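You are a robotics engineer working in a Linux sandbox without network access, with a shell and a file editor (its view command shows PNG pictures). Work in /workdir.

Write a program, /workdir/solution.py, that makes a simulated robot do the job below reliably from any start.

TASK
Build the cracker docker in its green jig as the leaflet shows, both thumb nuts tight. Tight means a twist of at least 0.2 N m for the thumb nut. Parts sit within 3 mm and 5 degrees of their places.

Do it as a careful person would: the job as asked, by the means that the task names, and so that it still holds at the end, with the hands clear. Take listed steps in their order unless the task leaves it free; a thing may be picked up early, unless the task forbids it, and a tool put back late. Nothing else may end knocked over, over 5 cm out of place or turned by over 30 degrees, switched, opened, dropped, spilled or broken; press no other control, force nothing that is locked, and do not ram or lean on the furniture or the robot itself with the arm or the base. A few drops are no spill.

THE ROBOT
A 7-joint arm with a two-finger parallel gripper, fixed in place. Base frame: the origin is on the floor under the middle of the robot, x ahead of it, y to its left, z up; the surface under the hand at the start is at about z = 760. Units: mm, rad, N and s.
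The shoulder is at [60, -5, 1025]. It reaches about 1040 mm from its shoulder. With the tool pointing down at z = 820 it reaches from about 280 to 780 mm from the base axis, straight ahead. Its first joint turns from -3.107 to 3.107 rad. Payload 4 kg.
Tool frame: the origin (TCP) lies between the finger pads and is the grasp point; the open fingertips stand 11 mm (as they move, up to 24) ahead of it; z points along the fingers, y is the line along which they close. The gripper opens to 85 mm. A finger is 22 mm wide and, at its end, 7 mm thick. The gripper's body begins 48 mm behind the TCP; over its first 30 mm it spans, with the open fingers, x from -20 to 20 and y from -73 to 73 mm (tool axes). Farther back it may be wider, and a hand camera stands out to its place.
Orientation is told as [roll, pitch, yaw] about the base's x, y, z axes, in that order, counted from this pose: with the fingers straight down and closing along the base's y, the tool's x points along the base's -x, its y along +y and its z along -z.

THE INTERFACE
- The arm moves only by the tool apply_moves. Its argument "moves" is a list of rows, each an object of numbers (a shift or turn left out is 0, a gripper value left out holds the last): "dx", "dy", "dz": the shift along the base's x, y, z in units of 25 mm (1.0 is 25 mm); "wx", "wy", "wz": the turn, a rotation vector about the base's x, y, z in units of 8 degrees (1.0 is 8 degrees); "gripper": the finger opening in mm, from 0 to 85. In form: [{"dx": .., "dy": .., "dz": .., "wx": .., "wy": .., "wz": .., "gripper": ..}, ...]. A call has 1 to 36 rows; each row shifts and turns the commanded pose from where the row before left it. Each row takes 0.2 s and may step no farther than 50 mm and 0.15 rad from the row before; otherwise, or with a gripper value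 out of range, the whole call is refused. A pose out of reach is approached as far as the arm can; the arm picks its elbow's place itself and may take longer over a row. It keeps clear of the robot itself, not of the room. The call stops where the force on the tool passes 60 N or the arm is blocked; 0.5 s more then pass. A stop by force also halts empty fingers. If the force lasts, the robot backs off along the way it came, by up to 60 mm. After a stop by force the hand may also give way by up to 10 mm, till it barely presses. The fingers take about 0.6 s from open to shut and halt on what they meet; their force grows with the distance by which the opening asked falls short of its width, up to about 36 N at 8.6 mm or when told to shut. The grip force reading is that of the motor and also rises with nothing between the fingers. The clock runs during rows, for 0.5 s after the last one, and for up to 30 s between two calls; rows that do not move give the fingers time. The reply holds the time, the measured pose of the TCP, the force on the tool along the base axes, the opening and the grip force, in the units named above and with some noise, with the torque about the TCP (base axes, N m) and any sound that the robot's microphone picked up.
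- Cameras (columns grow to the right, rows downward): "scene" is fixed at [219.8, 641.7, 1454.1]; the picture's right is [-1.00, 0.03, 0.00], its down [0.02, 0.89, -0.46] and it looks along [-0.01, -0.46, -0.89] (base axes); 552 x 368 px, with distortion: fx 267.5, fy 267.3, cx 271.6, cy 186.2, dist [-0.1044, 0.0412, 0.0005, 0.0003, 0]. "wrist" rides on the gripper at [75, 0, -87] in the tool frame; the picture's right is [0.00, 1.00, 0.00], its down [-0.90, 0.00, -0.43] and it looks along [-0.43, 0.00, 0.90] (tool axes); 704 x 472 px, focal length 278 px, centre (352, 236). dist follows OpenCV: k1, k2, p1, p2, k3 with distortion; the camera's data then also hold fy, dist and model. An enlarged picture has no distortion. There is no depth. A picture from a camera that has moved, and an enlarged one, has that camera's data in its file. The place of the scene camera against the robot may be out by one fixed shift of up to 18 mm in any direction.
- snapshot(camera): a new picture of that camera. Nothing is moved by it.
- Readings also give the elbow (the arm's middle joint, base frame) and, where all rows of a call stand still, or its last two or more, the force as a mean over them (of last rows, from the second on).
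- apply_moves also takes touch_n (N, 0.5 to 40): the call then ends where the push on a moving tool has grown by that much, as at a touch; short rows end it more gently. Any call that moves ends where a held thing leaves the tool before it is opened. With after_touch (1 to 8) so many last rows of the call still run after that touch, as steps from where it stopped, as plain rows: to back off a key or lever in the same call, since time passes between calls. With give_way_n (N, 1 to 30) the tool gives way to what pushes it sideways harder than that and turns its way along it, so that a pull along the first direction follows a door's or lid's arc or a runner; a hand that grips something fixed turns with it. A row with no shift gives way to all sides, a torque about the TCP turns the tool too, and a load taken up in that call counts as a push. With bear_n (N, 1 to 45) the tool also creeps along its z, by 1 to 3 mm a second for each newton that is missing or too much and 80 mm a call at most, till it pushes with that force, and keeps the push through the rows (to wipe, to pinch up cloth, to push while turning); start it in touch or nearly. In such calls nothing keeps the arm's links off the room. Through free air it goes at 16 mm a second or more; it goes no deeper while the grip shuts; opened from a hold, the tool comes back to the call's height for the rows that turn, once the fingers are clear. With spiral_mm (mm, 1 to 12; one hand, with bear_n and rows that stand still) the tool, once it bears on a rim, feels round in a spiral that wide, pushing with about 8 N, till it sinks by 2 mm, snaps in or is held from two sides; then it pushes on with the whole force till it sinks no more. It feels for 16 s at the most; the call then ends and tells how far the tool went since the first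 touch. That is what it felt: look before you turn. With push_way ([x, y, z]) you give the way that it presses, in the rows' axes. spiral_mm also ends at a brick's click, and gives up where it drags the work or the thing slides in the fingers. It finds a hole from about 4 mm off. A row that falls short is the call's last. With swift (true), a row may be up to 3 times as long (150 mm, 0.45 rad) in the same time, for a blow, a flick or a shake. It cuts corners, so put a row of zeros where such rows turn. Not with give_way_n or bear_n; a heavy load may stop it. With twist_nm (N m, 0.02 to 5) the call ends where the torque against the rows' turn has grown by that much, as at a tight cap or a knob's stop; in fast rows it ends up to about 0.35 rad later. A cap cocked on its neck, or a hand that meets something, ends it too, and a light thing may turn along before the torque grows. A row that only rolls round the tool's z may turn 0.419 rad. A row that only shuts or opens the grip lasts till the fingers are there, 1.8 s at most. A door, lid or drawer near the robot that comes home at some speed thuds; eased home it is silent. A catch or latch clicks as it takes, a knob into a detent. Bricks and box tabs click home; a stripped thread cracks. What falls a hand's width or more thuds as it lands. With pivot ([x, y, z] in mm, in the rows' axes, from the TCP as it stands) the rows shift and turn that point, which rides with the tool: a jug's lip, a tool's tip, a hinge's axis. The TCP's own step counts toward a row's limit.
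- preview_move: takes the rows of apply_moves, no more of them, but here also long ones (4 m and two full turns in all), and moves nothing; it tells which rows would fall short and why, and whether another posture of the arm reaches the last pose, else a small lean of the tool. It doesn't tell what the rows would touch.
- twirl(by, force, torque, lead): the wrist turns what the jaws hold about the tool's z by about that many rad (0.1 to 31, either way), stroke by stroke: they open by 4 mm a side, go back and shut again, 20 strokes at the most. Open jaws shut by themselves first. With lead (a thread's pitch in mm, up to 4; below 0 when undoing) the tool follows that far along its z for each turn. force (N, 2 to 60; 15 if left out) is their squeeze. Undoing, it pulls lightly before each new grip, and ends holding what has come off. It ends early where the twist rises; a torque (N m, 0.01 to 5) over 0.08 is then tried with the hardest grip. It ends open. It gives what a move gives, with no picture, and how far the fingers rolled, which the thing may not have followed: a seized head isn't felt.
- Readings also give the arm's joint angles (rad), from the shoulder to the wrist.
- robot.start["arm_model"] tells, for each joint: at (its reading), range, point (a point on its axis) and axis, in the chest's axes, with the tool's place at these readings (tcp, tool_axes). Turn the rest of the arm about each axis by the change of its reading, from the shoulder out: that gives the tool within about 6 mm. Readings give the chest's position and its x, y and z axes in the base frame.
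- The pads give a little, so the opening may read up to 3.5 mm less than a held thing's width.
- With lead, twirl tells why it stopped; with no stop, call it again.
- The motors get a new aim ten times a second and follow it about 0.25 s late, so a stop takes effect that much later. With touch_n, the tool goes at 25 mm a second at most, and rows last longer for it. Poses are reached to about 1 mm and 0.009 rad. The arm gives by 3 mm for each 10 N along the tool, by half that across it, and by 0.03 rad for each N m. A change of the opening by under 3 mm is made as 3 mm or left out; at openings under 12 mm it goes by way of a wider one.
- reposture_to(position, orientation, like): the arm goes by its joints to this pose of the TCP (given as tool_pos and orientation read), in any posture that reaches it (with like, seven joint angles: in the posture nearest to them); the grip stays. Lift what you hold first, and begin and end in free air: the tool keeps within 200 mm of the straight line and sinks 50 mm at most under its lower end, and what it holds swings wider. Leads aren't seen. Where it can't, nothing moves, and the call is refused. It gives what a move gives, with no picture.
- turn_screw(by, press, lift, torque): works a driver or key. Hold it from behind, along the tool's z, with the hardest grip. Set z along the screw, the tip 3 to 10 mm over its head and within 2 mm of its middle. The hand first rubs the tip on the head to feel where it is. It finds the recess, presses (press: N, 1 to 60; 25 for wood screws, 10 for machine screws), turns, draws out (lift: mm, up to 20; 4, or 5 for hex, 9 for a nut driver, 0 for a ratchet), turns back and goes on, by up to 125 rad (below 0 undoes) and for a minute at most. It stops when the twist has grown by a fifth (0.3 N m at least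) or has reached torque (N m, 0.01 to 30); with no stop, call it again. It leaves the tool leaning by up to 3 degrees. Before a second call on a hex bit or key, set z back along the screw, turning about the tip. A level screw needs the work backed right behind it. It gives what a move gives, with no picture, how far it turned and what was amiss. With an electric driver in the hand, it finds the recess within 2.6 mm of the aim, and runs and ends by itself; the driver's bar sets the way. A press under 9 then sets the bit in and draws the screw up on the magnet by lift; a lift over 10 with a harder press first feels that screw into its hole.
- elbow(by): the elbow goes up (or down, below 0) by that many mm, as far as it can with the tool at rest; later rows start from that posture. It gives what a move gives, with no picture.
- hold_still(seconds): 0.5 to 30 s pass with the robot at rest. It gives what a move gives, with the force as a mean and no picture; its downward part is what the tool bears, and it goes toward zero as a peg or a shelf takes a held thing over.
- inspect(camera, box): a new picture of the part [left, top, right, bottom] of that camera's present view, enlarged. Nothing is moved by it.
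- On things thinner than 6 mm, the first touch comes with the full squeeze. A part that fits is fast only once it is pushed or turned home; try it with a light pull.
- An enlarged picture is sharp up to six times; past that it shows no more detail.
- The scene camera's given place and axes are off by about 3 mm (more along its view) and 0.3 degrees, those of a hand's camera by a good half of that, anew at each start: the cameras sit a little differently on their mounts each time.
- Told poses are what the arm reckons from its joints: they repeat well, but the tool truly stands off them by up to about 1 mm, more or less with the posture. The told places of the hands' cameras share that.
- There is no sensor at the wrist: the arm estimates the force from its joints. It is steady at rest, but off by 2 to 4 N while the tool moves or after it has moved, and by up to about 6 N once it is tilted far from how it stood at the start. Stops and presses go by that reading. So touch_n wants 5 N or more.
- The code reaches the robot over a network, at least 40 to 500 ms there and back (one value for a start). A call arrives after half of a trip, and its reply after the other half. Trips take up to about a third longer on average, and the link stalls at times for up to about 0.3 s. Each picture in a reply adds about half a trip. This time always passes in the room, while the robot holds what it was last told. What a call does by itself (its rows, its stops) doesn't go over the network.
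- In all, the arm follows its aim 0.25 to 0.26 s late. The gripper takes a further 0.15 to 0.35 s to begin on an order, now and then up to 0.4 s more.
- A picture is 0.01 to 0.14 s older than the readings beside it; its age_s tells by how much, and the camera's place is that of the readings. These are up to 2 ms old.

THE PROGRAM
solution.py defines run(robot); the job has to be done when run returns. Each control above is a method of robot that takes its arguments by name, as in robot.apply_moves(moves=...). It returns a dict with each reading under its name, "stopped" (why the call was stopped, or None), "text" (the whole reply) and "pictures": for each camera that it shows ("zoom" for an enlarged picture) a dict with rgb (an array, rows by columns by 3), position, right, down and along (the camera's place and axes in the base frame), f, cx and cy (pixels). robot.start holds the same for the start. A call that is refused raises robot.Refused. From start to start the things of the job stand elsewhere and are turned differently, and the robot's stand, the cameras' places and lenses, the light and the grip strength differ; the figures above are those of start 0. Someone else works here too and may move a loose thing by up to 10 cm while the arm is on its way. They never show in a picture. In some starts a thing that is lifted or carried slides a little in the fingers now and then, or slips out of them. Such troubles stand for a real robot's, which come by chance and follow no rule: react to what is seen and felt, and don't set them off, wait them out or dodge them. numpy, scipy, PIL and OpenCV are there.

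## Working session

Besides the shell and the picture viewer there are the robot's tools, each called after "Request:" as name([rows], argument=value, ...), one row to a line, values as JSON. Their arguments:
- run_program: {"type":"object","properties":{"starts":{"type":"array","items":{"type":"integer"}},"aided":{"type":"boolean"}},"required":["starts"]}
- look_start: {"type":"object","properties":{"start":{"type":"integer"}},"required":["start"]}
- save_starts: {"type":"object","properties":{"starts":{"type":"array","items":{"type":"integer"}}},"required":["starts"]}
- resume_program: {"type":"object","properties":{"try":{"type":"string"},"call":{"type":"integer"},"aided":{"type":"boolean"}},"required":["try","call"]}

Start 0 reads:
t: 0.0
tool_pos: [519.4, 156.8, 1004.7]
orientation: [0.0, 0.004, 0.0]
contact_force: [0.0, 0.0, 0.0]
moment: [0.0, 0.0, 0.0]
opening: 85.3
grasp_force: 0.1
joint angles: [-0.084, 0.546, -0.688, 1.386, 0.346, 1.335, 2.527]
elbow: [274.1, -25.2, 1386.1]
chest position: [0.2, 0.0, 1024.7]
chest axes: [[1.0, 0.0004, 0.0], [-0.0004, 1.0, 0.0], [0.0, 0.0, 1.0]]
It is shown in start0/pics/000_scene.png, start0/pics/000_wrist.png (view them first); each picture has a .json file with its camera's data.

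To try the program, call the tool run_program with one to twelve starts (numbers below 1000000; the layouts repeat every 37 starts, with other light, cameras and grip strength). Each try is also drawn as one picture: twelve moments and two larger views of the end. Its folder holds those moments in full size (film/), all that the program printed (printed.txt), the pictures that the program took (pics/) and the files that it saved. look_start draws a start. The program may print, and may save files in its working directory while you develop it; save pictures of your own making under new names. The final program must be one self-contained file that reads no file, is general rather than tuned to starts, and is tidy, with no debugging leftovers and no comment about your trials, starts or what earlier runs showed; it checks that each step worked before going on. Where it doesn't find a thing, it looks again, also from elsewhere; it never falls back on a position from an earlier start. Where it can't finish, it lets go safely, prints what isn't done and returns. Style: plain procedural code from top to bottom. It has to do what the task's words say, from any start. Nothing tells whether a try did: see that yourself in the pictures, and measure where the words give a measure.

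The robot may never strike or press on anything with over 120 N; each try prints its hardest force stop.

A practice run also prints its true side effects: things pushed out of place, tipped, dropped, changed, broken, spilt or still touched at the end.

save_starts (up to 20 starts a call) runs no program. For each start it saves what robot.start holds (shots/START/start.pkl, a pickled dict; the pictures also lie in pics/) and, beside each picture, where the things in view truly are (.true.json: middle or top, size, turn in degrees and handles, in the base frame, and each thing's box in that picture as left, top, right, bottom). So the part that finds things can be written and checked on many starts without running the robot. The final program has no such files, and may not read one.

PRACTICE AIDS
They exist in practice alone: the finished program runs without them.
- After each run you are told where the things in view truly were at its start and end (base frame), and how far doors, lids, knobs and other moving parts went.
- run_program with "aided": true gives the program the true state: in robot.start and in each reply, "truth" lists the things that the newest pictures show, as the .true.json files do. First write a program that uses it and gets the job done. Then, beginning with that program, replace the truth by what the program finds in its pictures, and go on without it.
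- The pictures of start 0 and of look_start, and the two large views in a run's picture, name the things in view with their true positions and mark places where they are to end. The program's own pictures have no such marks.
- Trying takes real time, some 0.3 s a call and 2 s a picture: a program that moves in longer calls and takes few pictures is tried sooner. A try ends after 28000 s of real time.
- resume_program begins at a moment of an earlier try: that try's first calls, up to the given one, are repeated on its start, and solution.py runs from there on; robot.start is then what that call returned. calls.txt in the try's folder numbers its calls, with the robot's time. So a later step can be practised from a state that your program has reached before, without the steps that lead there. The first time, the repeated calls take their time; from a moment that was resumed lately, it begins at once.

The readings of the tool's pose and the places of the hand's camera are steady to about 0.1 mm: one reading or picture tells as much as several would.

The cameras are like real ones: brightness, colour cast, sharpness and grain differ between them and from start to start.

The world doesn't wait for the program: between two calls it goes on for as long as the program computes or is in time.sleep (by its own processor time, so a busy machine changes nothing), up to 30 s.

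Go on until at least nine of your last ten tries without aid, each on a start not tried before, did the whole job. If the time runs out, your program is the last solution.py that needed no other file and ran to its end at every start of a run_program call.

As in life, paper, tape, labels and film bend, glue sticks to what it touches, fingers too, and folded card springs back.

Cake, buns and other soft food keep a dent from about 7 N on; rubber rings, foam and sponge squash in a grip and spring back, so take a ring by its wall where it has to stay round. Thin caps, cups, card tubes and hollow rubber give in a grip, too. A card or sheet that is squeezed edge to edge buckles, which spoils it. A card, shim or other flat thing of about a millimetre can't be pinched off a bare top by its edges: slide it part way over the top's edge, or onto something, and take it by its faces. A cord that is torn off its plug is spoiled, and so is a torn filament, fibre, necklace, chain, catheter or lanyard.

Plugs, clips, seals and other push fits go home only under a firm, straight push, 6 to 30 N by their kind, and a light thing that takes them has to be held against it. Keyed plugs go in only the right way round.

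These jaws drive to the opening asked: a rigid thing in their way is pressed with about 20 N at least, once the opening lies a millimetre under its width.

```bash
cd /workdir; ls -laR . | head -50; cat start0/pics/*.json; nproc; free -g; python3 -c "import cv2, numpy, scipy; print(cv2.__version__, numpy.__version__, scipy.__version__)"
```

```text
.:
total 16
drwxr-xr-x  4 agent agent 4096 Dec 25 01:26 .
drwxr-xr-x 22 root  root  4096 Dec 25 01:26 ..
drwxr-xr-x  2 agent agent 4096 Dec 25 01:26 pics
drwxr-xr-x  3 agent agent 4096 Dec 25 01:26 start0

./pics:
total 8
drwxr-xr-x 2 agent agent 4096 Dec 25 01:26 .
drwxr-xr-x 4 agent agent 4096 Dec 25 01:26 ..

./start0:
total 12
drwxr-xr-x 3 agent agent 4096 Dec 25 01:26 .
drwxr-xr-x 4 agent agent 4096 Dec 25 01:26 ..
drwxr-xr-x 2 agent agent 4096 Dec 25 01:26 pics

./start0/pics:
total 776
drwxr-xr-x 2 agent agent   4096 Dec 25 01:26 .
drwxr-xr-x 3 agent agent   4096 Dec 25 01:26 ..
-rw-r--r-- 1 agent agent    274 Jan  1  1970 000_scene.json
-rw-r--r-- 1 agent agent 350225 Jan  1  1970 000_scene.png
-rw-r--r-- 1 agent agent    195 Jan  1  1970 000_wrist.json
-rw-r--r-- 1 agent agent 423321 Jan  1  1970 000_wrist.png
{"position": [219.8, 641.7, 1454.1], "right": [-0.9997, 0.0261, 0.0], "down": [0.0231, 0.8865, -0.4621], "along": [-0.0121, -0.4619, -0.8868], "f": 267.5, "cx": 271.6, "cy": 186.2, "fy": 267.3, "dist": [-0.1044, 0.0412, 0.0005, 0.0003, 0], "model": "radial", "age_s": 0.041}{"position": [444.4, 156.5, 1092.1], "right": [0.0002, 1.0, -0.0001], "down": [0.9041, -0.0001, 0.4273], "along": [0.4273, -0.0002, -0.9041], "f": 278.2, "cx": 352.0, "cy": 236.0, "age_s": 0.038}2
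               total        used        free      shared  buff/cache   available
Mem:               3           0           3           0           0           3
Swap:              0           0           0
4.12.0 2.3.5 1.16.1
```

View /workdir/start0/pics/000_scene.png

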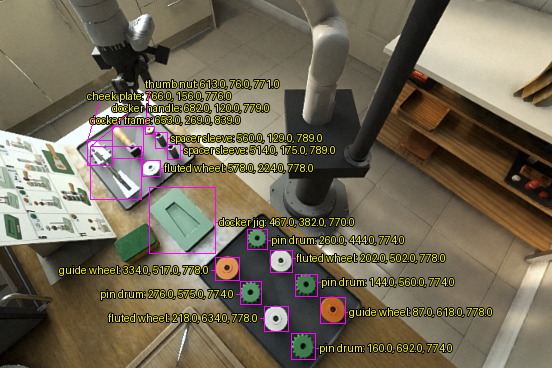

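View /workdir/start0/pics/000_wrist.png

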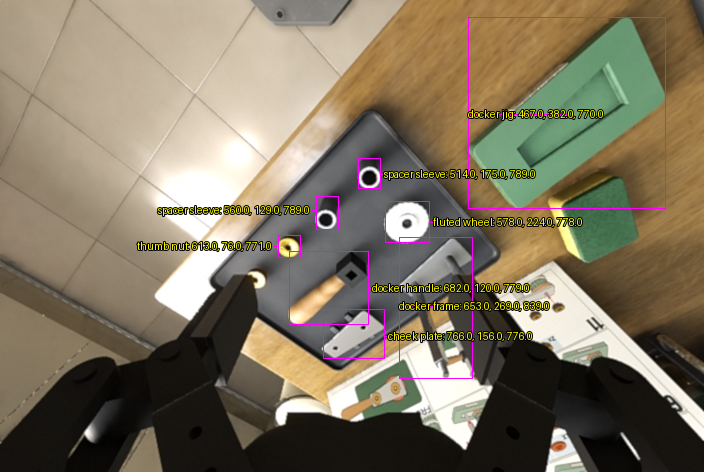

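Request:
save_starts(starts=[0,1,2,3,4,5,6,7,8,9,10,11,12,13,14,15,16,17,18,19])

```text
shots/0: start.pkl, pics/000_scene.true.json, pics/000_wrist.true.json
shots/1: start.pkl, pics/000_scene.true.json, pics/000_wrist.true.json
shots/2: start.pkl, pics/000_scene.true.json, pics/000_wrist.true.json
shots/3: start.pkl, pics/000_scene.true.json, pics/000_wrist.true.json
shots/4: start.pkl, pics/000_scene.true.json, pics/000_wrist.true.json
shots/5: start.pkl, pics/000_scene.true.json, pics/000_wrist.true.json
shots/6: start.pkl, pics/000_scene.true.json, pics/000_wrist.true.json
shots/7: start.pkl, pics/000_scene.true.json, pics/000_wrist.true.json
shots/8: start.pkl, pics/000_scene.true.json, pics/000_wrist.true.json
shots/9: start.pkl, pics/000_scene.true.json, pics/000_wrist.true.json
shots/10: start.pkl, pics/000_scene.true.json, pics/000_wrist.true.json
shots/11: start.pkl, pics/000_scene.true.json, pics/000_wrist.true.json
shots/12: start.pkl, pics/000_scene.true.json, pics/000_wrist.true.json
shots/13: start.pkl, pics/000_scene.true.json, pics/000_wrist.true.json
shots/14: start.pkl, pics/000_scene.true.json, pics/000_wrist.true.json
shots/15: start.pkl, pics/000_scene.true.json, pics/000_wrist.true.json
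shots/16: start.pkl, pics/000_scene.true.json, pics/000_wrist.true.json
shots/17: start.pkl, pics/000_scene.true.json, pics/000_wrist.true.json
shots/18: start.pkl, pics/000_scene.true.json, pics/000_wrist.true.json
shots/19: start.pkl, pics/000_scene.true.json, pics/000_wrist.true.json
```

Request:
look_start(start=1)

```text
t: 0.0
tool_pos: [453.2, 76.1, 1072.5]
orientation: [0.0, 0.0, 0.0]
contact_force: [0.0, 0.0, 0.0]
moment: [0.0, 0.0, 0.0]
opening: 85.3
grasp_force: 0.2
joint angles: [-0.579, 0.417, -1.143, 1.499, 0.38, 1.47, 2.573]
elbow: [193.1, -98.2, 1412.1]
chest position: [-0.1, 0.0, 1024.7]
chest axes: [[1.0, 0.0004, 0.0], [-0.0004, 1.0, 0.0], [0.0, 0.0, 1.0]]
pictures: runs/002_start1/pics/000_scene.png, runs/002_start1/pics/000_wrist.png
```

```bash
cd /workdir; ls shots/0 shots/0/pics; cat shots/0/pics/*.true.json; python3 -c "
import pickle
d=pickle.load(open('shots/0/start.pkl','rb'))
for k,v in d.items():
    if k=='pictures':
        for c,p in v.items(): print(c,{a:(b if a!='rgb' else b.shape) for a,b in p.items()})
    else: print(k,v)
"
```

```text
shots/0:
pics
start.pkl

shots/0/pics:
000_scene.json
000_scene.png
000_scene.true.json
000_wrist.json
000_wrist.png
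000_wrist.true.json
{"time_s": 0.0, "things": [{"name": "docker jig", "centre": [467.0, 382.0, 770.0], "size": [170.0, 100.0, 20.0], "yaw": -45.0, "tilt": 0, "foot_top_z": [760.0, 780.0], "box": [149, 187, 215, 253]}, {"name": "docker frame", "centre": [653.0, 269.0, 839.0], "size": [100.0, 46.0, 151.0], "yaw": -45.0, "tilt": 0, "foot_top_z": [764.0, 915.0], "box": [90, 146, 141, 199]}, {"name": "guide wheel", "centre": [87.0, 618.0, 778.0], "size": [56.0, 53.0, 10.0], "yaw": -45.0, "tilt": 0, "foot_top_z": [773.0, 783.0], "box": [320, 297, 345, 323]}, {"name": "pin drum", "centre": [144.0, 560.0, 774.0], "size": [49.0, 47.0, 20.0], "yaw": -45.0, "tilt": 0, "foot_top_z": [764.0, 784.0], "box": [295, 274, 317, 296]}, {"name": "fluted wheel", "centre": [202.0, 502.0, 778.0], "size": [54.0, 51.0, 10.0], "yaw": -45.0, "tilt": 0, "foot_top_z": [773.0, 783.0], "box": [270, 250, 292, 272]}, {"name": "pin drum", "centre": [260.0, 444.0, 774.0], "size": [49.0, 47.0, 20.0], "yaw": -45.0, "tilt": 0, "foot_top_z": [764.0, 784.0], "box": [247, 229, 267, 249]}, {"name": "fluted wheel", "centre": [218.0, 634.0, 778.0], "size": [54.0, 51.0, 10.0], "yaw": -45.0, "tilt": 0, "foot_top_z": [773.0, 783.0], "box": [264, 306, 288, 331]}, {"name": "pin drum", "centre": [160.0, 692.0, 774.0], "size": [49.0, 47.0, 20.0], "yaw": -45.0, "tilt": 0, "foot_top_z": [764.0, 784.0], "box": [291, 333, 315, 359]}, {"name": "fluted wheel", "centre": [578.0, 224.0, 778.0], "size": [54.0, 51.0, 10.0], "yaw": -45.0, "tilt": 0, "foot_top_z": [773.0, 783.0], "box": [142, 160, 160, 176]}, {"name": "pin drum", "centre": [276.0, 575.0, 774.0], "size": [49.0, 47.0, 20.0], "yaw": -45.0, "tilt": 0, "foot_top_z": [764.0, 784.0], "box": [240, 281, 261, 304]}, {"name": "guide wheel", "centre": [334.0, 517.0, 778.0], "size":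 [56.0, 53.0, 10.0], "yaw": -45.0, "tilt": 0, "foot_top_z": [773.0, 783.0], "box": [215, 257, 239, 280]}, {"name": "spacer sleeve", "centre": [514.0, 175.0, 789.0], "size": [22.0, 21.0, 50.0], "yaw": -45.0, "tilt": 0, "foot_top_z": [764.0, 814.0], "box": [167, 144, 180, 159]}, {"name": "spacer sleeve", "centre": [560.0, 129.0, 789.0], "size": [22.0, 21.0, 50.0], "yaw": -45.0, "tilt": 0, "foot_top_z": [764.0, 814.0], "box": [155, 132, 167, 148]}, {"name": "docker handle", "centre": [682.0, 120.0, 779.0], "size": [134.0, 30.0, 30.0], "yaw": -45.0, "tilt": 0, "foot_top_z": [764.0, 794.0], "box": [112, 126, 143, 158]}, {"name": "cheek plate", "centre": [766.0, 156.0, 776.0], "size": [100.0, 46.0, 6.0], "yaw": -45.0, "tilt": 0, "foot_top_z": [773.0, 779.0], "box": [87, 140, 112, 165]}, {"name": "thumb nut", "centre": [613.0, 76.0, 771.0], "size": [27.0, 26.0, 15.0], "yaw": -45.0, "tilt": 0, "foot_top_z": [764.0, 779.0], "box": [145, 126, 154, 134]}]}{"time_s": 0.0, "things": [{"name": "docker jig", "centre": [467.0, 382.0, 770.0], "size": [170.0, 100.0, 20.0], "yaw": -45.0, "tilt": 0, "foot_top_z": [760.0, 780.0], "box": [468, 17, 665, 208]}, {"name": "docker frame", "centre": [653.0, 269.0, 839.0], "size": [100.0, 46.0, 151.0], "yaw": -45.0, "tilt": 0, "foot_top_z": [764.0, 915.0], "box": [399, 237, 472, 378]}, {"name": "guide wheel", "centre": [87.0, 618.0, 778.0], "size": [56.0, 53.0, 10.0], "yaw": -45.0, "tilt": 0, "foot_top_z": [773.0, 783.0]}, {"name": "pin drum", "centre": [144.0, 560.0, 774.0], "size": [49.0, 47.0, 20.0], "yaw": -45.0, "tilt": 0, "foot_top_z": [764.0, 784.0]}, {"name": "fluted wheel", "centre": [202.0, 502.0, 778.0], "size": [54.0, 51.0, 10.0], "yaw": -45.0, "tilt": 0, "foot_top_z": [773.0, 783.0]}, {"name": "pin drum", "centre": [260.0, 444.0, 774.0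], "size": [49.0, 47.0, 20.0], "yaw": -45.0, "tilt": 0, "foot_top_z": [764.0, 784.0]}, {"name": "fluted wheel", "centre": [218.0, 634.0, 778.0], "size": [54.0, 51.0, 10.0], "yaw": -45.0, "tilt": 0, "foot_top_z": [773.0, 783.0]}, {"name": "pin drum", "centre": [160.0, 692.0, 774.0], "size": [49.0, 47.0, 20.0], "yaw": -45.0, "tilt": 0, "foot_top_z": [764.0, 784.0]}, {"name": "fluted wheel", "centre": [578.0, 224.0, 778.0], "size": [54.0, 51.0, 10.0], "yaw": -45.0, "tilt": 0, "foot_top_z": [773.0, 783.0], "box": [385, 201, 429, 242]}, {"name": "pin drum", "centre": [276.0, 575.0, 774.0], "size": [49.0, 47.0, 20.0], "yaw": -45.0, "tilt": 0, "foot_top_z": [764.0, 784.0]}, {"name": "guide wheel", "centre": [334.0, 517.0, 778.0], "size": [56.0, 53.0, 10.0], "yaw": -45.0, "tilt": 0, "foot_top_z": [773.0, 783.0]}, {"name": "spacer sleeve", "centre": [514.0, 175.0, 789.0], "size": [22.0, 21.0, 50.0], "yaw": -45.0, "tilt": 0, "foot_top_z": [764.0, 814.0], "box": [358, 158, 380, 188]}, {"name": "spacer sleeve", "centre": [560.0, 129.0, 789.0], "size": [22.0, 21.0, 50.0], "yaw": -45.0, "tilt": 0, "foot_top_z": [764.0, 814.0], "box": [316, 196, 338, 229]}, {"name": "docker handle", "centre": [682.0, 120.0, 779.0], "size": [134.0, 30.0, 30.0], "yaw": -45.0, "tilt": 0, "foot_top_z": [764.0, 794.0], "box": [289, 251, 368, 324]}, {"name": "cheek plate", "centre": [766.0, 156.0, 776.0], "size": [100.0, 46.0, 6.0], "yaw": -45.0, "tilt": 0, "foot_top_z": [773.0, 779.0], "box": [323, 309, 384, 358]}, {"name": "thumb nut", "centre": [613.0, 76.0, 771.0], "size": [27.0, 26.0, 15.0], "yaw": -45.0, "tilt": 0, "foot_top_z": [764.0, 779.0], "box": [278, 235, 300, 257]}]}stopped None
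text t: 0.0
tool_pos: [519.4, 156.8, 1004.7]
orientation: [0.0, 0.004, 0.0]
contact_force: [0.0, 0.0, 0.0]
moment: [0.0, 0.0, 0.0]
opening: 85.3
grasp_force: 0.1
joint angles: [-0.084, 0.546, -0.688, 1.386, 0.346, 1.335, 2.527]
elbow: [274.1, -25.2, 1386.1]
chest position: [0.2, 0.0, 1024.7]
chest axes: [[1.0, 0.0004, 0.0], [-0.0004, 1.0, 0.0], [0.0, 0.0, 1.0]]
t 0.0
tool_pos [519.4, 156.8, 1004.7]
orientation [0.0, 0.004, 0.0]
contact_force [0.0, 0.0, 0.0]
moment [0.0, 0.0, 0.0]
opening 85.3
grasp_force 0.1
joint angles [-0.084, 0.546, -0.688, 1.386, 0.346, 1.335, 2.527]
elbow [274.1, -25.2, 1386.1]
chest position [0.2, 0.0, 1024.7]
chest axes [[1.0, 0.0004, 0.0], [-0.0004, 1.0, 0.0], [0.0, 0.0, 1.0]]
scene {'position': array([ 219.8,  641.7, 1454.1]), 'right': array([-0.9997,  0.0261,  0.    ]), 'down': array([ 0.0231,  0.8865, -0.4621]), 'along': array([-0.0121, -0.4619, -0.8868]), 'f': 267.5, 'cx': 271.6, 'cy': 186.2, 'fy': 267.3, 'dist': array([-0.1044,  0.0412,  0.0005,  0.0003,  0.    ]), 'model': 'radial', 'age_s': 0.041, 'rgb': (368, 552, 3)}
wrist {'position': array([ 444.4,  156.5, 1092.1]), 'right': array([ 2.e-04,  1.e+00, -1.e-04]), 'down': array([ 9.041e-01, -1.000e-04,  4.273e-01]), 'along': array([ 4.273e-01, -2.000e-04, -9.041e-01]), 'f': 278.2, 'cx': 352.0, 'cy': 236.0, 'age_s': 0.038, 'rgb': (472, 704, 3)}
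arm_model {'at': [-0.08308, 0.54629, -0.68731, 1.38492, 0.34523, 1.33448, 2.52759], 'range': [[-3.05433, 3.05433], [-2.19911, 2.19911], [-3.05433, 3.05433], [0.03491, 2.53073], [-3.05433, 3.05433], [-2.04204, 2.04204], [-3.05433, 3.05433]], 'point': [[60.0, 0.0, -128.4], [59.6, -5.4, 0.0], [167.9, -20.8, 179.8], [273.8, -24.6, 361.6], [436.3, 97.2, 314.4], [520.3, 156.6, 289.3], [519.8, 156.6, 121.9]], 'axis': [[0.0, 0.0, 1.0], [0.0829, 0.9966, 0.0], [-0.5177, 0.0431, -0.8545], [-0.4762, 0.8152, 0.3296], [-0.7942, -0.5596, 0.2367], [-0.5758, 0.8176, 0.0008], [0.0026, 0.0008, 1.0]], 'slides': [False, False, False, False, False, False, False], 'tcp': [519.4, 156.5, -20.2], 'tool_axes': [[-1.0, 0.0004, 0.0026], [0.0004, 1.0, -0.0008], [-0.0026, -0.0008, -1.0]]}
```

View /workdir/runs/002_start1/pics/000_scene.png

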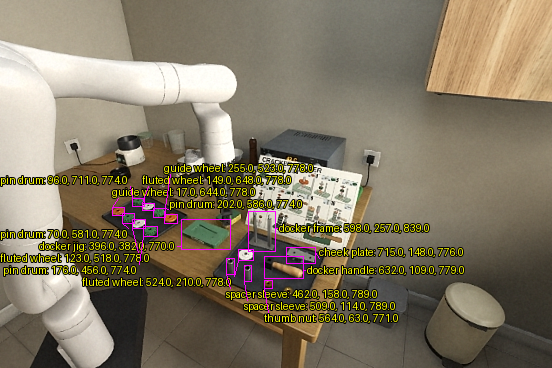

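View /workdir/runs/002_start1/pics/000_wrist.png

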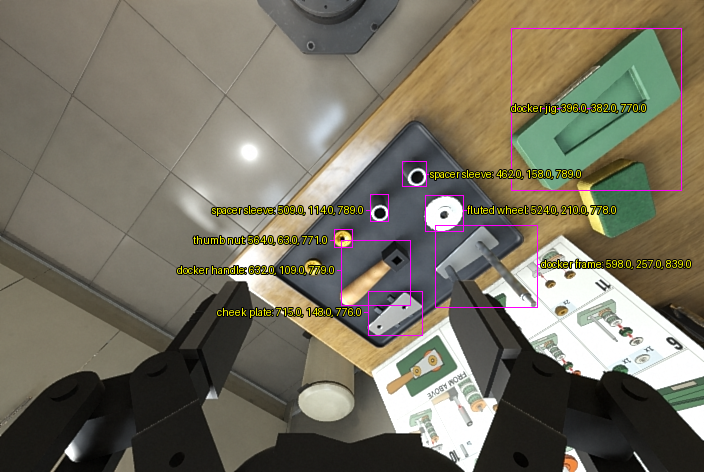

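Request:
save_starts(starts=[20,21,22,23,24,25,26,27,28,29,30,31,32,33,34,35,36])

```text
shots/20: start.pkl, pics/000_scene.true.json, pics/000_wrist.true.json
shots/21: start.pkl, pics/000_scene.true.json, pics/000_wrist.true.json
shots/22: start.pkl, pics/000_scene.true.json, pics/000_wrist.true.json
shots/23: start.pkl, pics/000_scene.true.json, pics/000_wrist.true.json
shots/24: start.pkl, pics/000_scene.true.json, pics/000_wrist.true.json
shots/25: start.pkl, pics/000_scene.true.json, pics/000_wrist.true.json
shots/26: start.pkl, pics/000_scene.true.json, pics/000_wrist.true.json
shots/27: start.pkl, pics/000_scene.true.json, pics/000_wrist.true.json
shots/28: start.pkl, pics/000_scene.true.json, pics/000_wrist.true.json
shots/29: start.pkl, pics/000_scene.true.json, pics/000_wrist.true.json
shots/30: start.pkl, pics/000_scene.true.json, pics/000_wrist.true.json
shots/31: start.pkl, pics/000_scene.true.json, pics/000_wrist.true.json
shots/32: start.pkl, pics/000_scene.true.json, pics/000_wrist.true.json
shots/33: start.pkl, pics/000_scene.true.json, pics/000_wrist.true.json
shots/34: start.pkl, pics/000_scene.true.json, pics/000_wrist.true.json
shots/35: start.pkl, pics/000_scene.true.json, pics/000_wrist.true.json
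shots/36: start.pkl, pics/000_scene.true.json, pics/000_wrist.true.json
```

```bash
cd /workdir; mkdir -p tools view; cat > tools/summ.py <<'E'
import pickle, json, numpy as np, cv2
for s in range(37):
    d=pickle.load(open(f'shots/{s}/start.pkl','rb'))
    T={}
    for c in ('scene','wrist'):
        for t in json.load(open(f'shots/{s}/pics/000_{c}.true.json'))['things']:
            T[(t['name'],tuple(t['centre']))]=t
    T=list(T.values())
    jig=[t for t in T if t['name']=='docker jig'][0]
    a=np.radians(jig['yaw']); R=np.array([[np.cos(a),np.sin(a)],[-np.sin(a),np.cos(a)]])
    print(s,'tool',d['tool_pos'],d['orientation'],'jig',jig['centre'],jig['yaw'],'scene',d['pictures']['scene']['position'],d['pictures']['scene']['rgb'].shape,d['pictures']['wrist']['rgb'].shape,d['pictures']['wrist']['f'], len(T))
    print('    ',' '.join('%s(%d,%d,%d|%d)'%(''.join(w[0] for w in t['name'].split()),*(R@(np.array(t['centre'][:2])-jig['centre'][:2])),t['centre'][2],t['yaw']-jig['yaw']) for t in T if t is not jig))
E
python3 tools/summ.py
```

```text
0 tool [519.4, 156.8, 1004.7] [0.0, 0.004, 0.0] jig [467.0, 382.0, 770.0] -45.0 scene [ 219.8  641.7 1454.1] (368, 552, 3) (472, 704, 3) 278.2 16
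     df(211,51,839|0) gw(-435,-101,778|0) pd(-354,-102,774|0) fw(-272,-102,778|0) pd(-190,-102,774|0) fw(-354,2,778|0) pd(-436,2,774|0) fw(190,-33,778|0) pd(-271,1,774|0) gw(-189,1,778|0) ss(179,-113,789|0) ss(244,-113,789|0) dh(337,-33,779|0) cp(371,51,776|0) tn(319,-113,771|0)
1 tool [453.2, 76.1, 1072.5] [0.0, 0.0, 0.0] jig [396.0, 382.0, 770.0] -45.0 scene [ 404.6 -485.1 1461. ] (368, 552, 3) (472, 704, 3) 278.2 16
     df(231,54,839|2) gw(-453,-82,778|-5) pd(-371,-89,774|-5) fw(-289,-96,778|-5) pd(-207,-103,774|-5) fw(-362,13,778|-5) pd(-444,20,774|-5) fw(212,-31,778|2) pd(-281,7,774|-5) gw(-199,0,778|-5) ss(205,-111,789|2) ss(269,-109,789|2) dh(359,-26,779|2) cp(391,60,776|2) tn(344,-106,771|2)
2 tool [301.9, 346.5, 1098.2] [0.0, 0.0, 0.0] jig [455.0, 397.0, 770.0] -127.0 scene [ 395.7 -634.3 1302.2] (368, 552, 3) (472, 704, 3) 278.2 16
     df(-66,242,839|82) gw(-32,-408,778|76) pd(-12,-328,774|76) fw(6,-249,778|76) pd(26,-170,774|76) fw(-114,-303,778|76) pd(-133,-383,774|76) fw(14,208,778|82) pd(-93,-224,774|76) gw(-74,-145,778|76) ss(92,187,789|82) ss(101,252,789|82) dh(34,355,779|82) cp(-44,401,776|82) tn(112,326,771|82)
3 tool [345.6, 303.7, 1020.0] [-0.002, 0.0, 0.0] jig [381.0, 271.0, 770.0] 73.0 scene [ 396.3  642.  1454.2] (368, 552, 3) (472, 704, 3) 278.2 16
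     df(-10,-214,839|-118) gw(139,383,778|-119) pd(100,310,774|-119) fw(61,239,778|-119) pd(22,166,774|-119) fw(191,261,778|-119) pd(230,333,774|-119) fw(-75,-154,778|-118) pd(152,188,774|-119) gw(113,117,778|-119) ss(-141,-108,789|-118) ss(-172,-165,789|-118) dh(-144,-285,779|-118) cp(-85,-355,776|-118) tn(-207,-231,771|-118)
4 tool [456.0, 62.5, 1060.8] [0.0, -0.002, -0.003] jig [421.0, 301.0, 770.0] -98.0 scene [ 407.  -635.6 1301.8] (368, 552, 3) (472, 704, 3) 278.2 16
     df(39,204,839|53) gw(-254,-407,778|51) pd(-203,-343,774|51) fw(-151,-279,778|51) pd(-99,-216,774|51) fw(-284,-278,778|51) pd(-335,-341,774|51) fw(94,135,778|53) pd(-232,-214,774|51) gw(-180,-150,778|51) ss(152,79,789|53) ss(191,131,789|53) dh(183,254,779|53) cp(136,332,776|53) tn(236,191,771|53)
5 tool [451.0, 92.8, 1111.7] [0.003, -0.002, -0.003] jig [650.0, 90.0, 770.0] -90.0 scene [  54.  -487.1 1458.1] (368, 552, 3) (472, 704, 3) 278.2 16
     df(235,52,839|1) gw(-436,-117,778|1) pd(-354,-116,774|1) fw(-272,-114,778|1) pd(-190,-113,774|1) fw(-355,-12,778|1) pd(-437,-13,774|1) fw(215,-33,778|1) pd(-273,-10,774|1) gw(-191,-9,778|1) ss(206,-113,789|1) ss(271,-112,789|1) dh(363,-30,779|1) cp(395,54,776|1) tn(346,-111,771|1)
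6 tool [-32.6, 374.8, 1068.0] [0.0, 0.0, 0.002] jig [431.0, 417.0, 770.0] -45.0 scene [ 217.7  645.7 1292.7] (368, 552, 3) (472, 704, 3) 278.2 16
     df(212,52,839|0) gw(-444,-103,778|8) pd(-362,-92,774|8) fw(-282,-81,778|8) pd(-200,-70,774|8) fw(-376,10,778|8) pd(-458,0,774|8) fw(189,-32,778|0) pd(-296,21,774|8) gw(-214,32,778|8) ss(180,-112,789|0) ss(245,-112,789|0) dh(337,-32,779|0) cp(371,52,776|0) tn(320,-112,771|0)
7 tool [383.3, 320.2, 1010.8] [0.0, 0.002, 0.0] jig [305.0, 426.0, 770.0] -57.0 scene [ 396.4  641.1 1294.8] (368, 552, 3) (472, 704, 3) 278.2 16
     df(184,126,839|12) gw(-388,-159,778|18) pd(-310,-133,774|18) fw(-233,-107,778|18) pd(-155,-81,774|18) fw(-344,-34,778|18) pd(-421,-59,774|18) fw(181,38,778|12) pd(-265,-8,774|18) gw(-187,17,778|18) ss(187,-41,789|12) ss(251,-27,789|12) dh(326,69,779|12) cp(341,159,776|12) tn(324,-11,771|12)
8 tool [448.5, 100.8, 1085.4] [0.0, 0.0, 0.0] jig [431.0, 417.0, 770.0] -45.0 scene [ 395.7 -487.3 1458. ] (368, 552, 3) (472, 704, 3) 278.2 16
     df(212,52,839|0) gw(-461,-77,778|-6) pd(-379,-86,774|-6) fw(-297,-95,778|-6) pd(-216,-104,774|-6) fw(-368,16,778|-6) pd(-449,25,774|-6) fw(189,-32,778|0) pd(-286,7,774|-6) gw(-205,-1,778|-6) ss(180,-112,789|0) ss(245,-112,789|0) dh(337,-32,779|0) cp(371,52,776|0) tn(320,-112,771|0)
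9 tool [299.5, 348.9, 1035.6] [0.0, 0.0, 0.0] jig [502.0, 417.0, 770.0] -45.0 scene [ 395.9 -489.  1456.3] (368, 552, 3) (472, 704, 3) 278.2 16
     df(205,56,839|-2) gw(-426,-115,778|1) pd(-345,-113,774|1) fw(-262,-111,778|1) pd(-181,-108,774|1) fw(-347,-9,778|1) pd(-429,-10,774|1) fw(179,-28,778|-2) pd(-265,-7,774|1) gw(-183,-4,778|1) ss(166,-107,789|-2) ss(231,-109,789|-2) dh(327,-33,779|-2) cp(364,50,776|-2) tn(306,-112,771|-2)
10 tool [264.5, 376.1, 1034.0] [-0.002, 0.0, 0.0] jig [356.0, 419.0, 770.0] 27.0 scene [ 394.4 -489.4 1456.6] (368, 552, 3) (472, 704, 3) 278.2 16
     df(169,-182,839|-71) gw(-195,390,778|-71) pd(-168,312,774|-71) fw(-142,234,778|-71) pd(-116,156,774|-71) fw(-69,345,778|-71) pd(-96,422,774|-71) fw(81,-189,778|-71) pd(-44,268,774|-71) gw(-17,189,778|-71) ss(3,-207,789|-71) ss(24,-268,789|-71) dh(131,-329,779|-71) cp(222,-333,776|-71) tn(49,-339,771|-71)
11 tool [319.6, 330.6, 1027.7] [0.0, 0.0, 0.0] jig [502.0, 346.0, 770.0] -45.0 scene [ 229.2  646.1 1295. ] (368, 552, 3) (472, 704, 3) 278.2 16
     df(205,55,839|-1) gw(-440,-99,778|7) pd(-358,-89,774|7) fw(-277,-79,778|7) pd(-196,-69,774|7) fw(-371,14,778|7) pd(-453,3,774|7) fw(181,-28,778|-1) pd(-290,23,774|7) gw(-209,33,778|7) ss(170,-108,789|-1) ss(235,-109,789|-1) dh(330,-31,779|-1) cp(365,53,776|-1) tn(310,-111,771|-1)
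12 tool [74.3, 369.6, 1106.2] [0.0, 0.0, 0.0] jig [385.0, 316.0, 770.0] 59.0 scene [ 400.  -635.1 1459.9] (368, 552, 3) (472, 704, 3) 278.2 16
     df(59,-200,839|-103) gw(79,393,778|-107) pd(56,313,774|-107) fw(33,235,778|-107) pd(9,157,774|-107) fw(156,283,778|-107) pd(179,363,774|-107) fw(-18,-160,778|-103) pd(132,205,774|-107) gw(108,127,778|-107) ss(-93,-131,789|-103) ss(-107,-195,789|-103) dh(-51,-304,779|-103) cp(23,-357,776|-103) tn(-125,-268,771|-103)
13 tool [313.5, 336.4, 1083.0] [0.0, 0.0, 0.002] jig [433.0, 412.0, 770.0] 143.0 scene [ 399.8 -484.9 1300.3] (368, 552, 3) (472, 704, 3) 278.2 16
     df(-219,-74,839|-188) gw(465,-26,778|-187) pd(384,-16,774|-187) fw(302,-6,778|-187) pd(221,3,774|-187) fw(370,-119,778|-187) pd(452,-129,774|-187) fw(-186,6,778|-188) pd(289,-109,774|-187) gw(208,-99,778|-187) ss(-164,83,789|-188) ss(-229,92,789|-188) dh(-332,27,779|-188) cp(-377,-52,776|-188) tn(-303,103,771|-188)
14 tool [104.5, 447.9, 1059.6] [0.0, 0.0, 0.0] jig [509.0, 325.0, 770.0] 33.0 scene [ 221.8 -486.  1298.8] (368, 552, 3) (472, 704, 3) 278.2 16
     df(149,-164,839|-78) gw(-104,397,778|-76) pd(-84,318,774|-76) fw(-64,237,778|-76) pd(-46,158,774|-76) fw(16,342,778|-76) pd(-2,421,774|-76) fw(61,-160,778|-78) pd(35,262,774|-76) gw(55,183,778|-76) ss(-17,-167,789|-78) ss(-4,-230,789|-78) dh(92,-304,779|-78) cp(183,-320,776|-78) tn(11,-304,771|-78)
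15 tool [453.4, 75.1, 1098.0] [0.0, 0.0, 0.001] jig [431.0, 347.0, 770.0] -45.0 scene [ 403.2 -635.1 1300.5] (368, 552, 3) (472, 704, 3) 278.2 16
     df(212,52,839|0) gw(-432,-79,778|-6) pd(-350,-87,774|-6) fw(-269,-96,778|-6) pd(-187,-105,774|-6) fw(-340,14,778|-6) pd(-421,24,774|-6) fw(190,-33,778|0) pd(-258,6,774|-6) gw(-176,-1,778|-6) ss(181,-113,789|0) ss(245,-112,789|0) dh(338,-33,779|0) cp(372,51,776|0) tn(320,-112,771|0)
16 tool [96.2, 449.6, 1038.4] [0.002, -0.002, 0.002] jig [362.0, 405.0, 770.0] -123.0 scene [ 399.   494.7 1452.8] (368, 552, 3) (472, 704, 3) 278.2 16
     df(-54,269,839|78) gw(-54,-396,778|82) pd(-43,-315,774|82) fw(-32,-234,778|82) pd(-20,-153,774|82) fw(-146,-301,778|82) pd(-157,-382,774|82) fw(23,229,778|78) pd(-134,-219,774|82) gw(-124,-139,778|82) ss(99,204,789|78) ss(113,267,789|78) dh(54,375,779|78) cp(-21,426,776|78) tn(128,341,771|78)
17 tool [390.4, 242.8, 1112.4] [0.0, 0.0, 0.002] jig [423.0, 348.0, 770.0] 59.0 scene [ 393.8 -633.3 1307.1] (368, 552, 3) (472, 704, 3) 278.2 16
     df(53,-256,839|-107) gw(83,462,778|-103) pd(65,382,774|-103) fw(46,302,778|-103) pd(28,222,774|-103) fw(166,359,778|-103) pd(185,439,774|-103) fw(-20,-209,778|-107) pd(148,279,774|-103) gw(129,199,778|-103) ss(-94,-176,789|-107) ss(-113,-239,789|-107) dh(-64,-351,779|-107) cp(6,-409,776|-107) tn(-135,-311,771|-107)
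18 tool [498.5, 71.6, 1069.6] [0.0, 0.0, 0.0] jig [366.0, 349.0, 770.0] -47.0 scene [ 215.6  640.8 1455.1] (368, 552, 3) (472, 704, 3) 278.2 16
     df(214,107,839|2) gw(-428,-50,778|0) pd(-346,-50,774|0) fw(-264,-50,778|0) pd(-182,-51,774|0) fw(-346,53,778|0) pd(-427,54,774|0) fw(195,21,778|2) pd(-263,53,774|0) gw(-182,52,778|0) ss(188,-57,789|2) ss(253,-55,789|2) dh(342,27,779|2) cp(373,113,776|2) tn(328,-52,771|2)
19 tool [273.2, 343.4, 1043.0] [0.0, 0.0, 0.002] jig [467.0, 382.0, 770.0] -45.0 scene [ 402.5 -634.7 1460.9] (368, 552, 3) (472, 704, 3) 278.2 16
     df(211,51,839|0) gw(-406,-112,778|4) pd(-325,-106,774|4) fw(-243,-100,778|4) pd(-161,-94,774|4) fw(-332,-2,778|4) pd(-414,-8,774|4) fw(190,-33,778|0) pd(-251,3,774|4) gw(-168,9,778|4) ss(179,-113,789|0) ss(244,-113,789|0) dh(337,-33,779|0) cp(371,51,776|0) tn(319,-113,771|0)
20 tool [312.7, 336.6, 1095.0] [-0.004, 0.0, 0.0] jig [348.0, 364.0, 770.0] -156.0 scene [ 395.8 -485.8 1459.8] (368, 552, 3) (472, 704, 3) 278.2 16
     df(-181,199,839|114) gw(196,-387,778|112) pd(165,-311,774|112) fw(134,-235,778|112) pd(104,-159,774|112) fw(69,-350,778|112) pd(100,-426,774|112) fw(-94,212,778|114) pd(38,-274,774|112) gw(7,-198,778|112) ss(-17,236,789|114) ss(-43,295,789|114) dh(-154,348,779|114) cp(-245,344,776|114) tn(-74,364,771|114)
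21 tool [484.3, 245.7, 1083.7] [0.0, 0.0, 0.0] jig [325.0, 453.0, 770.0] -45.0 scene [ 404.1 -485.6 1300. ] (368, 552, 3) (472, 704, 3) 278.2 16
     df(197,54,839|-1) gw(-439,-92,778|1) pd(-357,-91,774|1) fw(-275,-89,778|1) pd(-193,-88,774|1) fw(-358,13,778|1) pd(-440,12,774|1) fw(173,-29,778|-1) pd(-276,14,774|1) gw(-194,16,778|1) ss(162,-110,789|-1) ss(227,-111,789|-1) dh(321,-33,779|-1) cp(357,51,776|-1) tn(301,-112,771|-1)
22 tool [345.5, 303.7, 1014.0] [0.002, 0.0, 0.0] jig [360.0, 417.0, 770.0] -45.0 scene [ 393.3 -484.3 1304.1] (368, 552, 3) (472, 704, 3) 278.2 16
     df(213,59,839|-1) gw(-416,-102,778|-2) pd(-334,-103,774|-2) fw(-252,-106,778|-2) pd(-170,-109,774|-2) fw(-331,0,778|-2) pd(-413,2,774|-2) fw(189,-25,778|-1) pd(-249,-3,774|-2) gw(-166,-5,778|-2) ss(178,-104,789|-1) ss(243,-106,789|-1) dh(337,-27,779|-1) cp(373,56,776|-1) tn(318,-107,771|-1)
23 tool [244.2, 439.4, 1030.0] [0.0, 0.0, 0.0] jig [419.0, 313.0, 770.0] 168.0 scene [ 403.8 -484.1 1302.5] (368, 552, 3) (472, 704, 3) 278.2 16
     df(-211,36,839|-213) gw(388,-152,778|-212) pd(319,-108,774|-212) fw(250,-65,778|-212) pd(180,-20,774|-212) fw(263,-196,778|-212) pd(333,-240,774|-212) fw(-146,95,778|-213) pd(194,-152,774|-212) gw(125,-109,778|-212) ss(-94,157,789|-213) ss(-149,193,789|-213) dh(-270,176,779|-213) cp(-345,123,776|-213) tn(-212,233,771|-213)
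24 tool [511.0, 77.7, 1043.3] [0.002, 0.0, 0.002] jig [431.0, 347.0, 770.0] -45.0 scene [ 401.1 -485.4 1299.5] (368, 552, 3) (472, 704, 3) 278.2 16
     df(212,53,839|1) gw(-427,-108,778|8) pd(-345,-96,774|8) fw(-264,-86,778|8) pd(-183,-75,774|8) fw(-359,4,778|8) pd(-441,-5,774|8) fw(192,-32,778|1) pd(-278,16,774|8) gw(-197,27,778|8) ss(183,-112,789|1) ss(248,-111,789|1) dh(340,-28,779|1) cp(371,56,776|1) tn(323,-109,771|1)
25 tool [122.1, 455.4, 1064.2] [0.002, 0.002, 0.002] jig [500.0, 357.0, 770.0] 149.0 scene [ 400.  -487.7 1456.8] (368, 552, 3) (472, 704, 3) 278.2 16
     df(-238,-46,839|-195) gw(455,-51,778|-193) pd(375,-33,774|-193) fw(295,-14,778|-193) pd(215,3,774|-193) fw(352,-134,778|-193) pd(432,-153,774|-193) fw(-194,30,778|-195) pd(272,-116,774|-193) gw(192,-97,778|-193) ss(-164,104,789|-195) ss(-226,121,789|-195) dh(-337,68,779|-195) cp(-393,-4,776|-195) tn(-298,141,771|-195)
26 tool [164.9, 338.7, 1107.5] [0.004, -0.005, 0.007] jig [500.0, 391.0, 770.0] 155.0 scene [ 398.4 -632.2 1308.4] (368, 552, 3) (472, 704, 3) 278.2 16
     df(-208,-1,839|-200) gw(438,-63,778|-195) pd(359,-42,774|-195) fw(279,-20,778|-195) pd(201,1,774|-195) fw(332,-141,778|-195) pd(411,-163,774|-195) fw(-157,70,778|-200) pd(253,-121,774|-195) gw(174,-99,778|-195) ss(-120,143,789|-200) ss(-182,165,789|-200) dh(-297,121,779|-200) cp(-358,53,776|-200) tn(-252,191,771|-200)
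27 tool [447.6, 127.3, 1098.5] [0.0, 0.0, 0.002] jig [421.0, 310.0, 770.0] 140.0 scene [ 222.4  641.6 1454.2] (368, 552, 3) (472, 704, 3) 278.2 16
     df(-199,-68,839|-185) gw(460,22,778|-186) pd(378,30,774|-186) fw(297,39,778|-186) pd(215,47,774|-186) fw(367,-72,778|-186) pd(449,-81,774|-186) fw(-170,14,778|-185) pd(286,-64,774|-186) gw(205,-56,778|-186) ss(-154,93,789|-185) ss(-218,98,789|-185) dh(-318,27,779|-185) cp(-359,-53,776|-185) tn(-293,105,771|-185)
28 tool [289.6, 357.1, 1005.4] [0.0, 0.0, 0.0] jig [502.0, 417.0, 770.0] -45.0 scene [ 401.2  496.8 1292.3] (368, 552, 3) (472, 704, 3) 278.2 16
     df(206,56,839|-1) gw(-450,-106,778|1) pd(-368,-105,774|1) fw(-286,-105,778|1) pd(-204,-103,774|1) fw(-369,-2,778|1) pd(-451,-2,774|1) fw(183,-28,778|-1) pd(-287,0,774|1) gw(-205,0,778|1) ss(171,-108,789|-1) ss(237,-108,789|-1) dh(331,-30,779|-1) cp(366,53,776|-1) tn(312,-110,771|-1)
29 tool [119.7, 443.4, 1074.5] [0.0, 0.0, 0.0] jig [271.0, 359.0, 770.0] 34.0 scene [ 393.3  639.4 1297.2] (368, 552, 3) (472, 704, 3) 278.2 16
     df(137,-141,839|-79) gw(-122,393,778|-79) pd(-107,313,774|-79) fw(-92,233,778|-79) pd(-77,152,774|-79) fw(-4,332,778|-79) pd(-20,413,774|-79) fw(50,-135,778|-79) pd(9,252,774|-79) gw(25,171,778|-79) ss(-30,-141,789|-79) ss(-17,-205,789|-79) dh(79,-281,779|-79) cp(169,-297,776|-79) tn(-3,-278,771|-79)
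30 tool [32.4, 428.9, 1008.1] [0.0, 0.0, 0.0] jig [496.0, 362.0, 770.0] 62.0 scene [ 408.5 -638.7 1458.8] (368, 552, 3) (472, 704, 3) 278.2 16
     df(24,-244,839|-107) gw(91,433,778|-105) pd(68,353,774|-105) fw(47,274,778|-105) pd(26,195,774|-105) fw(169,326,778|-105) pd(191,405,774|-105) fw(-50,-198,778|-107) pd(148,247,774|-105) gw(126,168,778|-105) ss(-123,-166,789|-107) ss(-142,-228,789|-107) dh(-93,-340,779|-107) cp(-21,-397,776|-107) tn(-164,-300,771|-107)
31 tool [327.7, 322.7, 1043.4] [0.0, 0.0, 0.002] jig [415.0, 405.0, 770.0] -60.0 scene [ 400.5  645.3 1452.6] (368, 552, 3) (472, 704, 3) 278.2 16
     df(178,127,839|13) gw(-404,-176,778|17) pd(-325,-153,774|17) fw(-247,-129,778|17) pd(-168,-105,774|17) fw(-355,-53,778|17) pd(-433,-77,774|17) fw(176,40,778|13) pd(-277,-30,774|17) gw(-198,-6,778|17) ss(184,-40,789|13) ss(247,-26,789|13) dh(321,72,779|13) cp(335,163,776|13) tn(321,-9,771|13)
32 tool [419.2, 70.2, 1083.5] [0.0, -0.002, 0.002] jig [439.0, 429.0, 770.0] -144.0 scene [  59.1  499.9 1454.4] (368, 552, 3) (472, 704, 3) 278.2 16
     df(-113,148,839|99) gw(115,-406,778|101) pd(100,-326,774|101) fw(84,-245,778|101) pd(69,-165,774|101) fw(-1,-346,778|101) pd(13,-426,774|101) fw(-25,140,778|99) pd(-17,-265,774|101) gw(-33,-185,778|101) ss(54,143,789|99) ss(44,207,789|99) dh(-48,286,779|99) cp(-138,306,776|99) tn(32,281,771|99)
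33 tool [418.4, 191.7, 1080.3] [0.0, 0.0, 0.0] jig [325.0, 382.0, 770.0] -45.0 scene [ 217.8  494.6 1453. ] (368, 552, 3) (472, 704, 3) 278.2 16
     df(212,52,839|0) gw(-444,-119,778|0) pd(-363,-118,774|0) fw(-281,-118,778|0) pd(-199,-118,774|0) fw(-363,-15,778|0) pd(-445,-15,774|0) fw(190,-33,778|0) pd(-282,-14,774|0) gw(-200,-14,778|0) ss(180,-112,789|0) ss(245,-112,789|0) dh(337,-32,779|0) cp(371,52,776|0) tn(320,-112,771|0)
34 tool [19.0, 375.6, 1061.4] [0.0, 0.0, 0.0] jig [436.0, 337.0, 770.0] 4.0 scene [ 396.   492.6 1454.1] (368, 552, 3) (472, 704, 3) 278.2 16
     df(208,-79,839|-50) gw(-296,297,778|-54) pd(-248,230,774|-54) fw(-199,165,778|-54) pd(-151,98,774|-54) fw(-164,292,778|-54) pd(-212,358,774|-54) fw(130,-118,778|-50) pd(-115,226,774|-54) gw(-66,160,778|-54) ss(62,-162,789|-50) ss(104,-211,789|-50) dh(225,-230,779|-50) cp(312,-201,776|-50) tn(153,-268,771|-50)
35 tool [259.1, 379.8, 1041.3] [0.0, 0.0, 0.002] jig [389.0, 458.0, 770.0] 31.0 scene [ 407.6 -638.1 1458.8] (368, 552, 3) (472, 704, 3) 278.2 16
     df(166,-242,839|-76) gw(-145,388,778|-77) pd(-127,308,774|-77) fw(-107,228,778|-77) pd(-89,148,774|-77) fw(-25,332,778|-77) pd(-44,411,774|-77) fw(78,-240,778|-76) pd(-6,252,774|-77) gw(11,172,778|-77) ss(-1,-249,789|-76) ss(13,-312,789|-76) dh(113,-384,779|-76) cp(203,-397,776|-76) tn(31,-386,771|-76)
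36 tool [150.8, 409.4, 1035.4] [0.0, 0.0, 0.0] jig [308.0, 407.0, 770.0] 35.0 scene [ 218.1  642.9 1453.6] (368, 552, 3) (472, 704, 3) 278.2 16
     df(146,-269,839|-81) gw(-119,364,778|-81) pd(-106,283,774|-81) fw(-93,203,778|-81) pd(-80,122,774|-81) fw(-3,300,778|-81) pd(-17,381,774|-81) fw(59,-261,778|-81) pd(9,219,774|-81) gw(22,138,778|-81) ss(-20,-265,789|-81) ss(-10,-328,789|-81) dh(82,-408,779|-81) cp(172,-428,776|-81) tn(1,-402,771|-81)
```

```bash
cd /workdir; cat > tools/mont.py <<'E'
import pickle, numpy as np, cv2, sys
def mont(ims, cols, out):
    h=max(i.shape[0] for i in ims); w=max(i.shape[1] for i in ims)
    rows=(len(ims)+cols-1)//cols
    M=np.zeros((rows*h,cols*w,3),np.uint8)
    for k,i in enumerate(ims):
        M[k//cols*h:k//cols*h+i.shape[0],k%cols*w:k%cols*w+i.shape[1]]=i
    cv2.imwrite(out,M)
if __name__=='__main__':
    for cam in ('scene','wrist'):
        for b in range(0,37,12):
            ims=[]
            for s in range(b,min(37,b+12)):
                d=pickle.load(open(f'shots/{s}/start.pkl','rb'))
                im=d['pictures'][cam]['rgb'][:,:,::-1].copy()
                cv2.putText(im,str(s),(5,20),0,0.7,(0,255,255),2)
                ims.append(im)
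            mont(ims,3,f'view/m_{cam}_{b}.png')
E
python3 tools/mont.py
```

```text
(no output)
```

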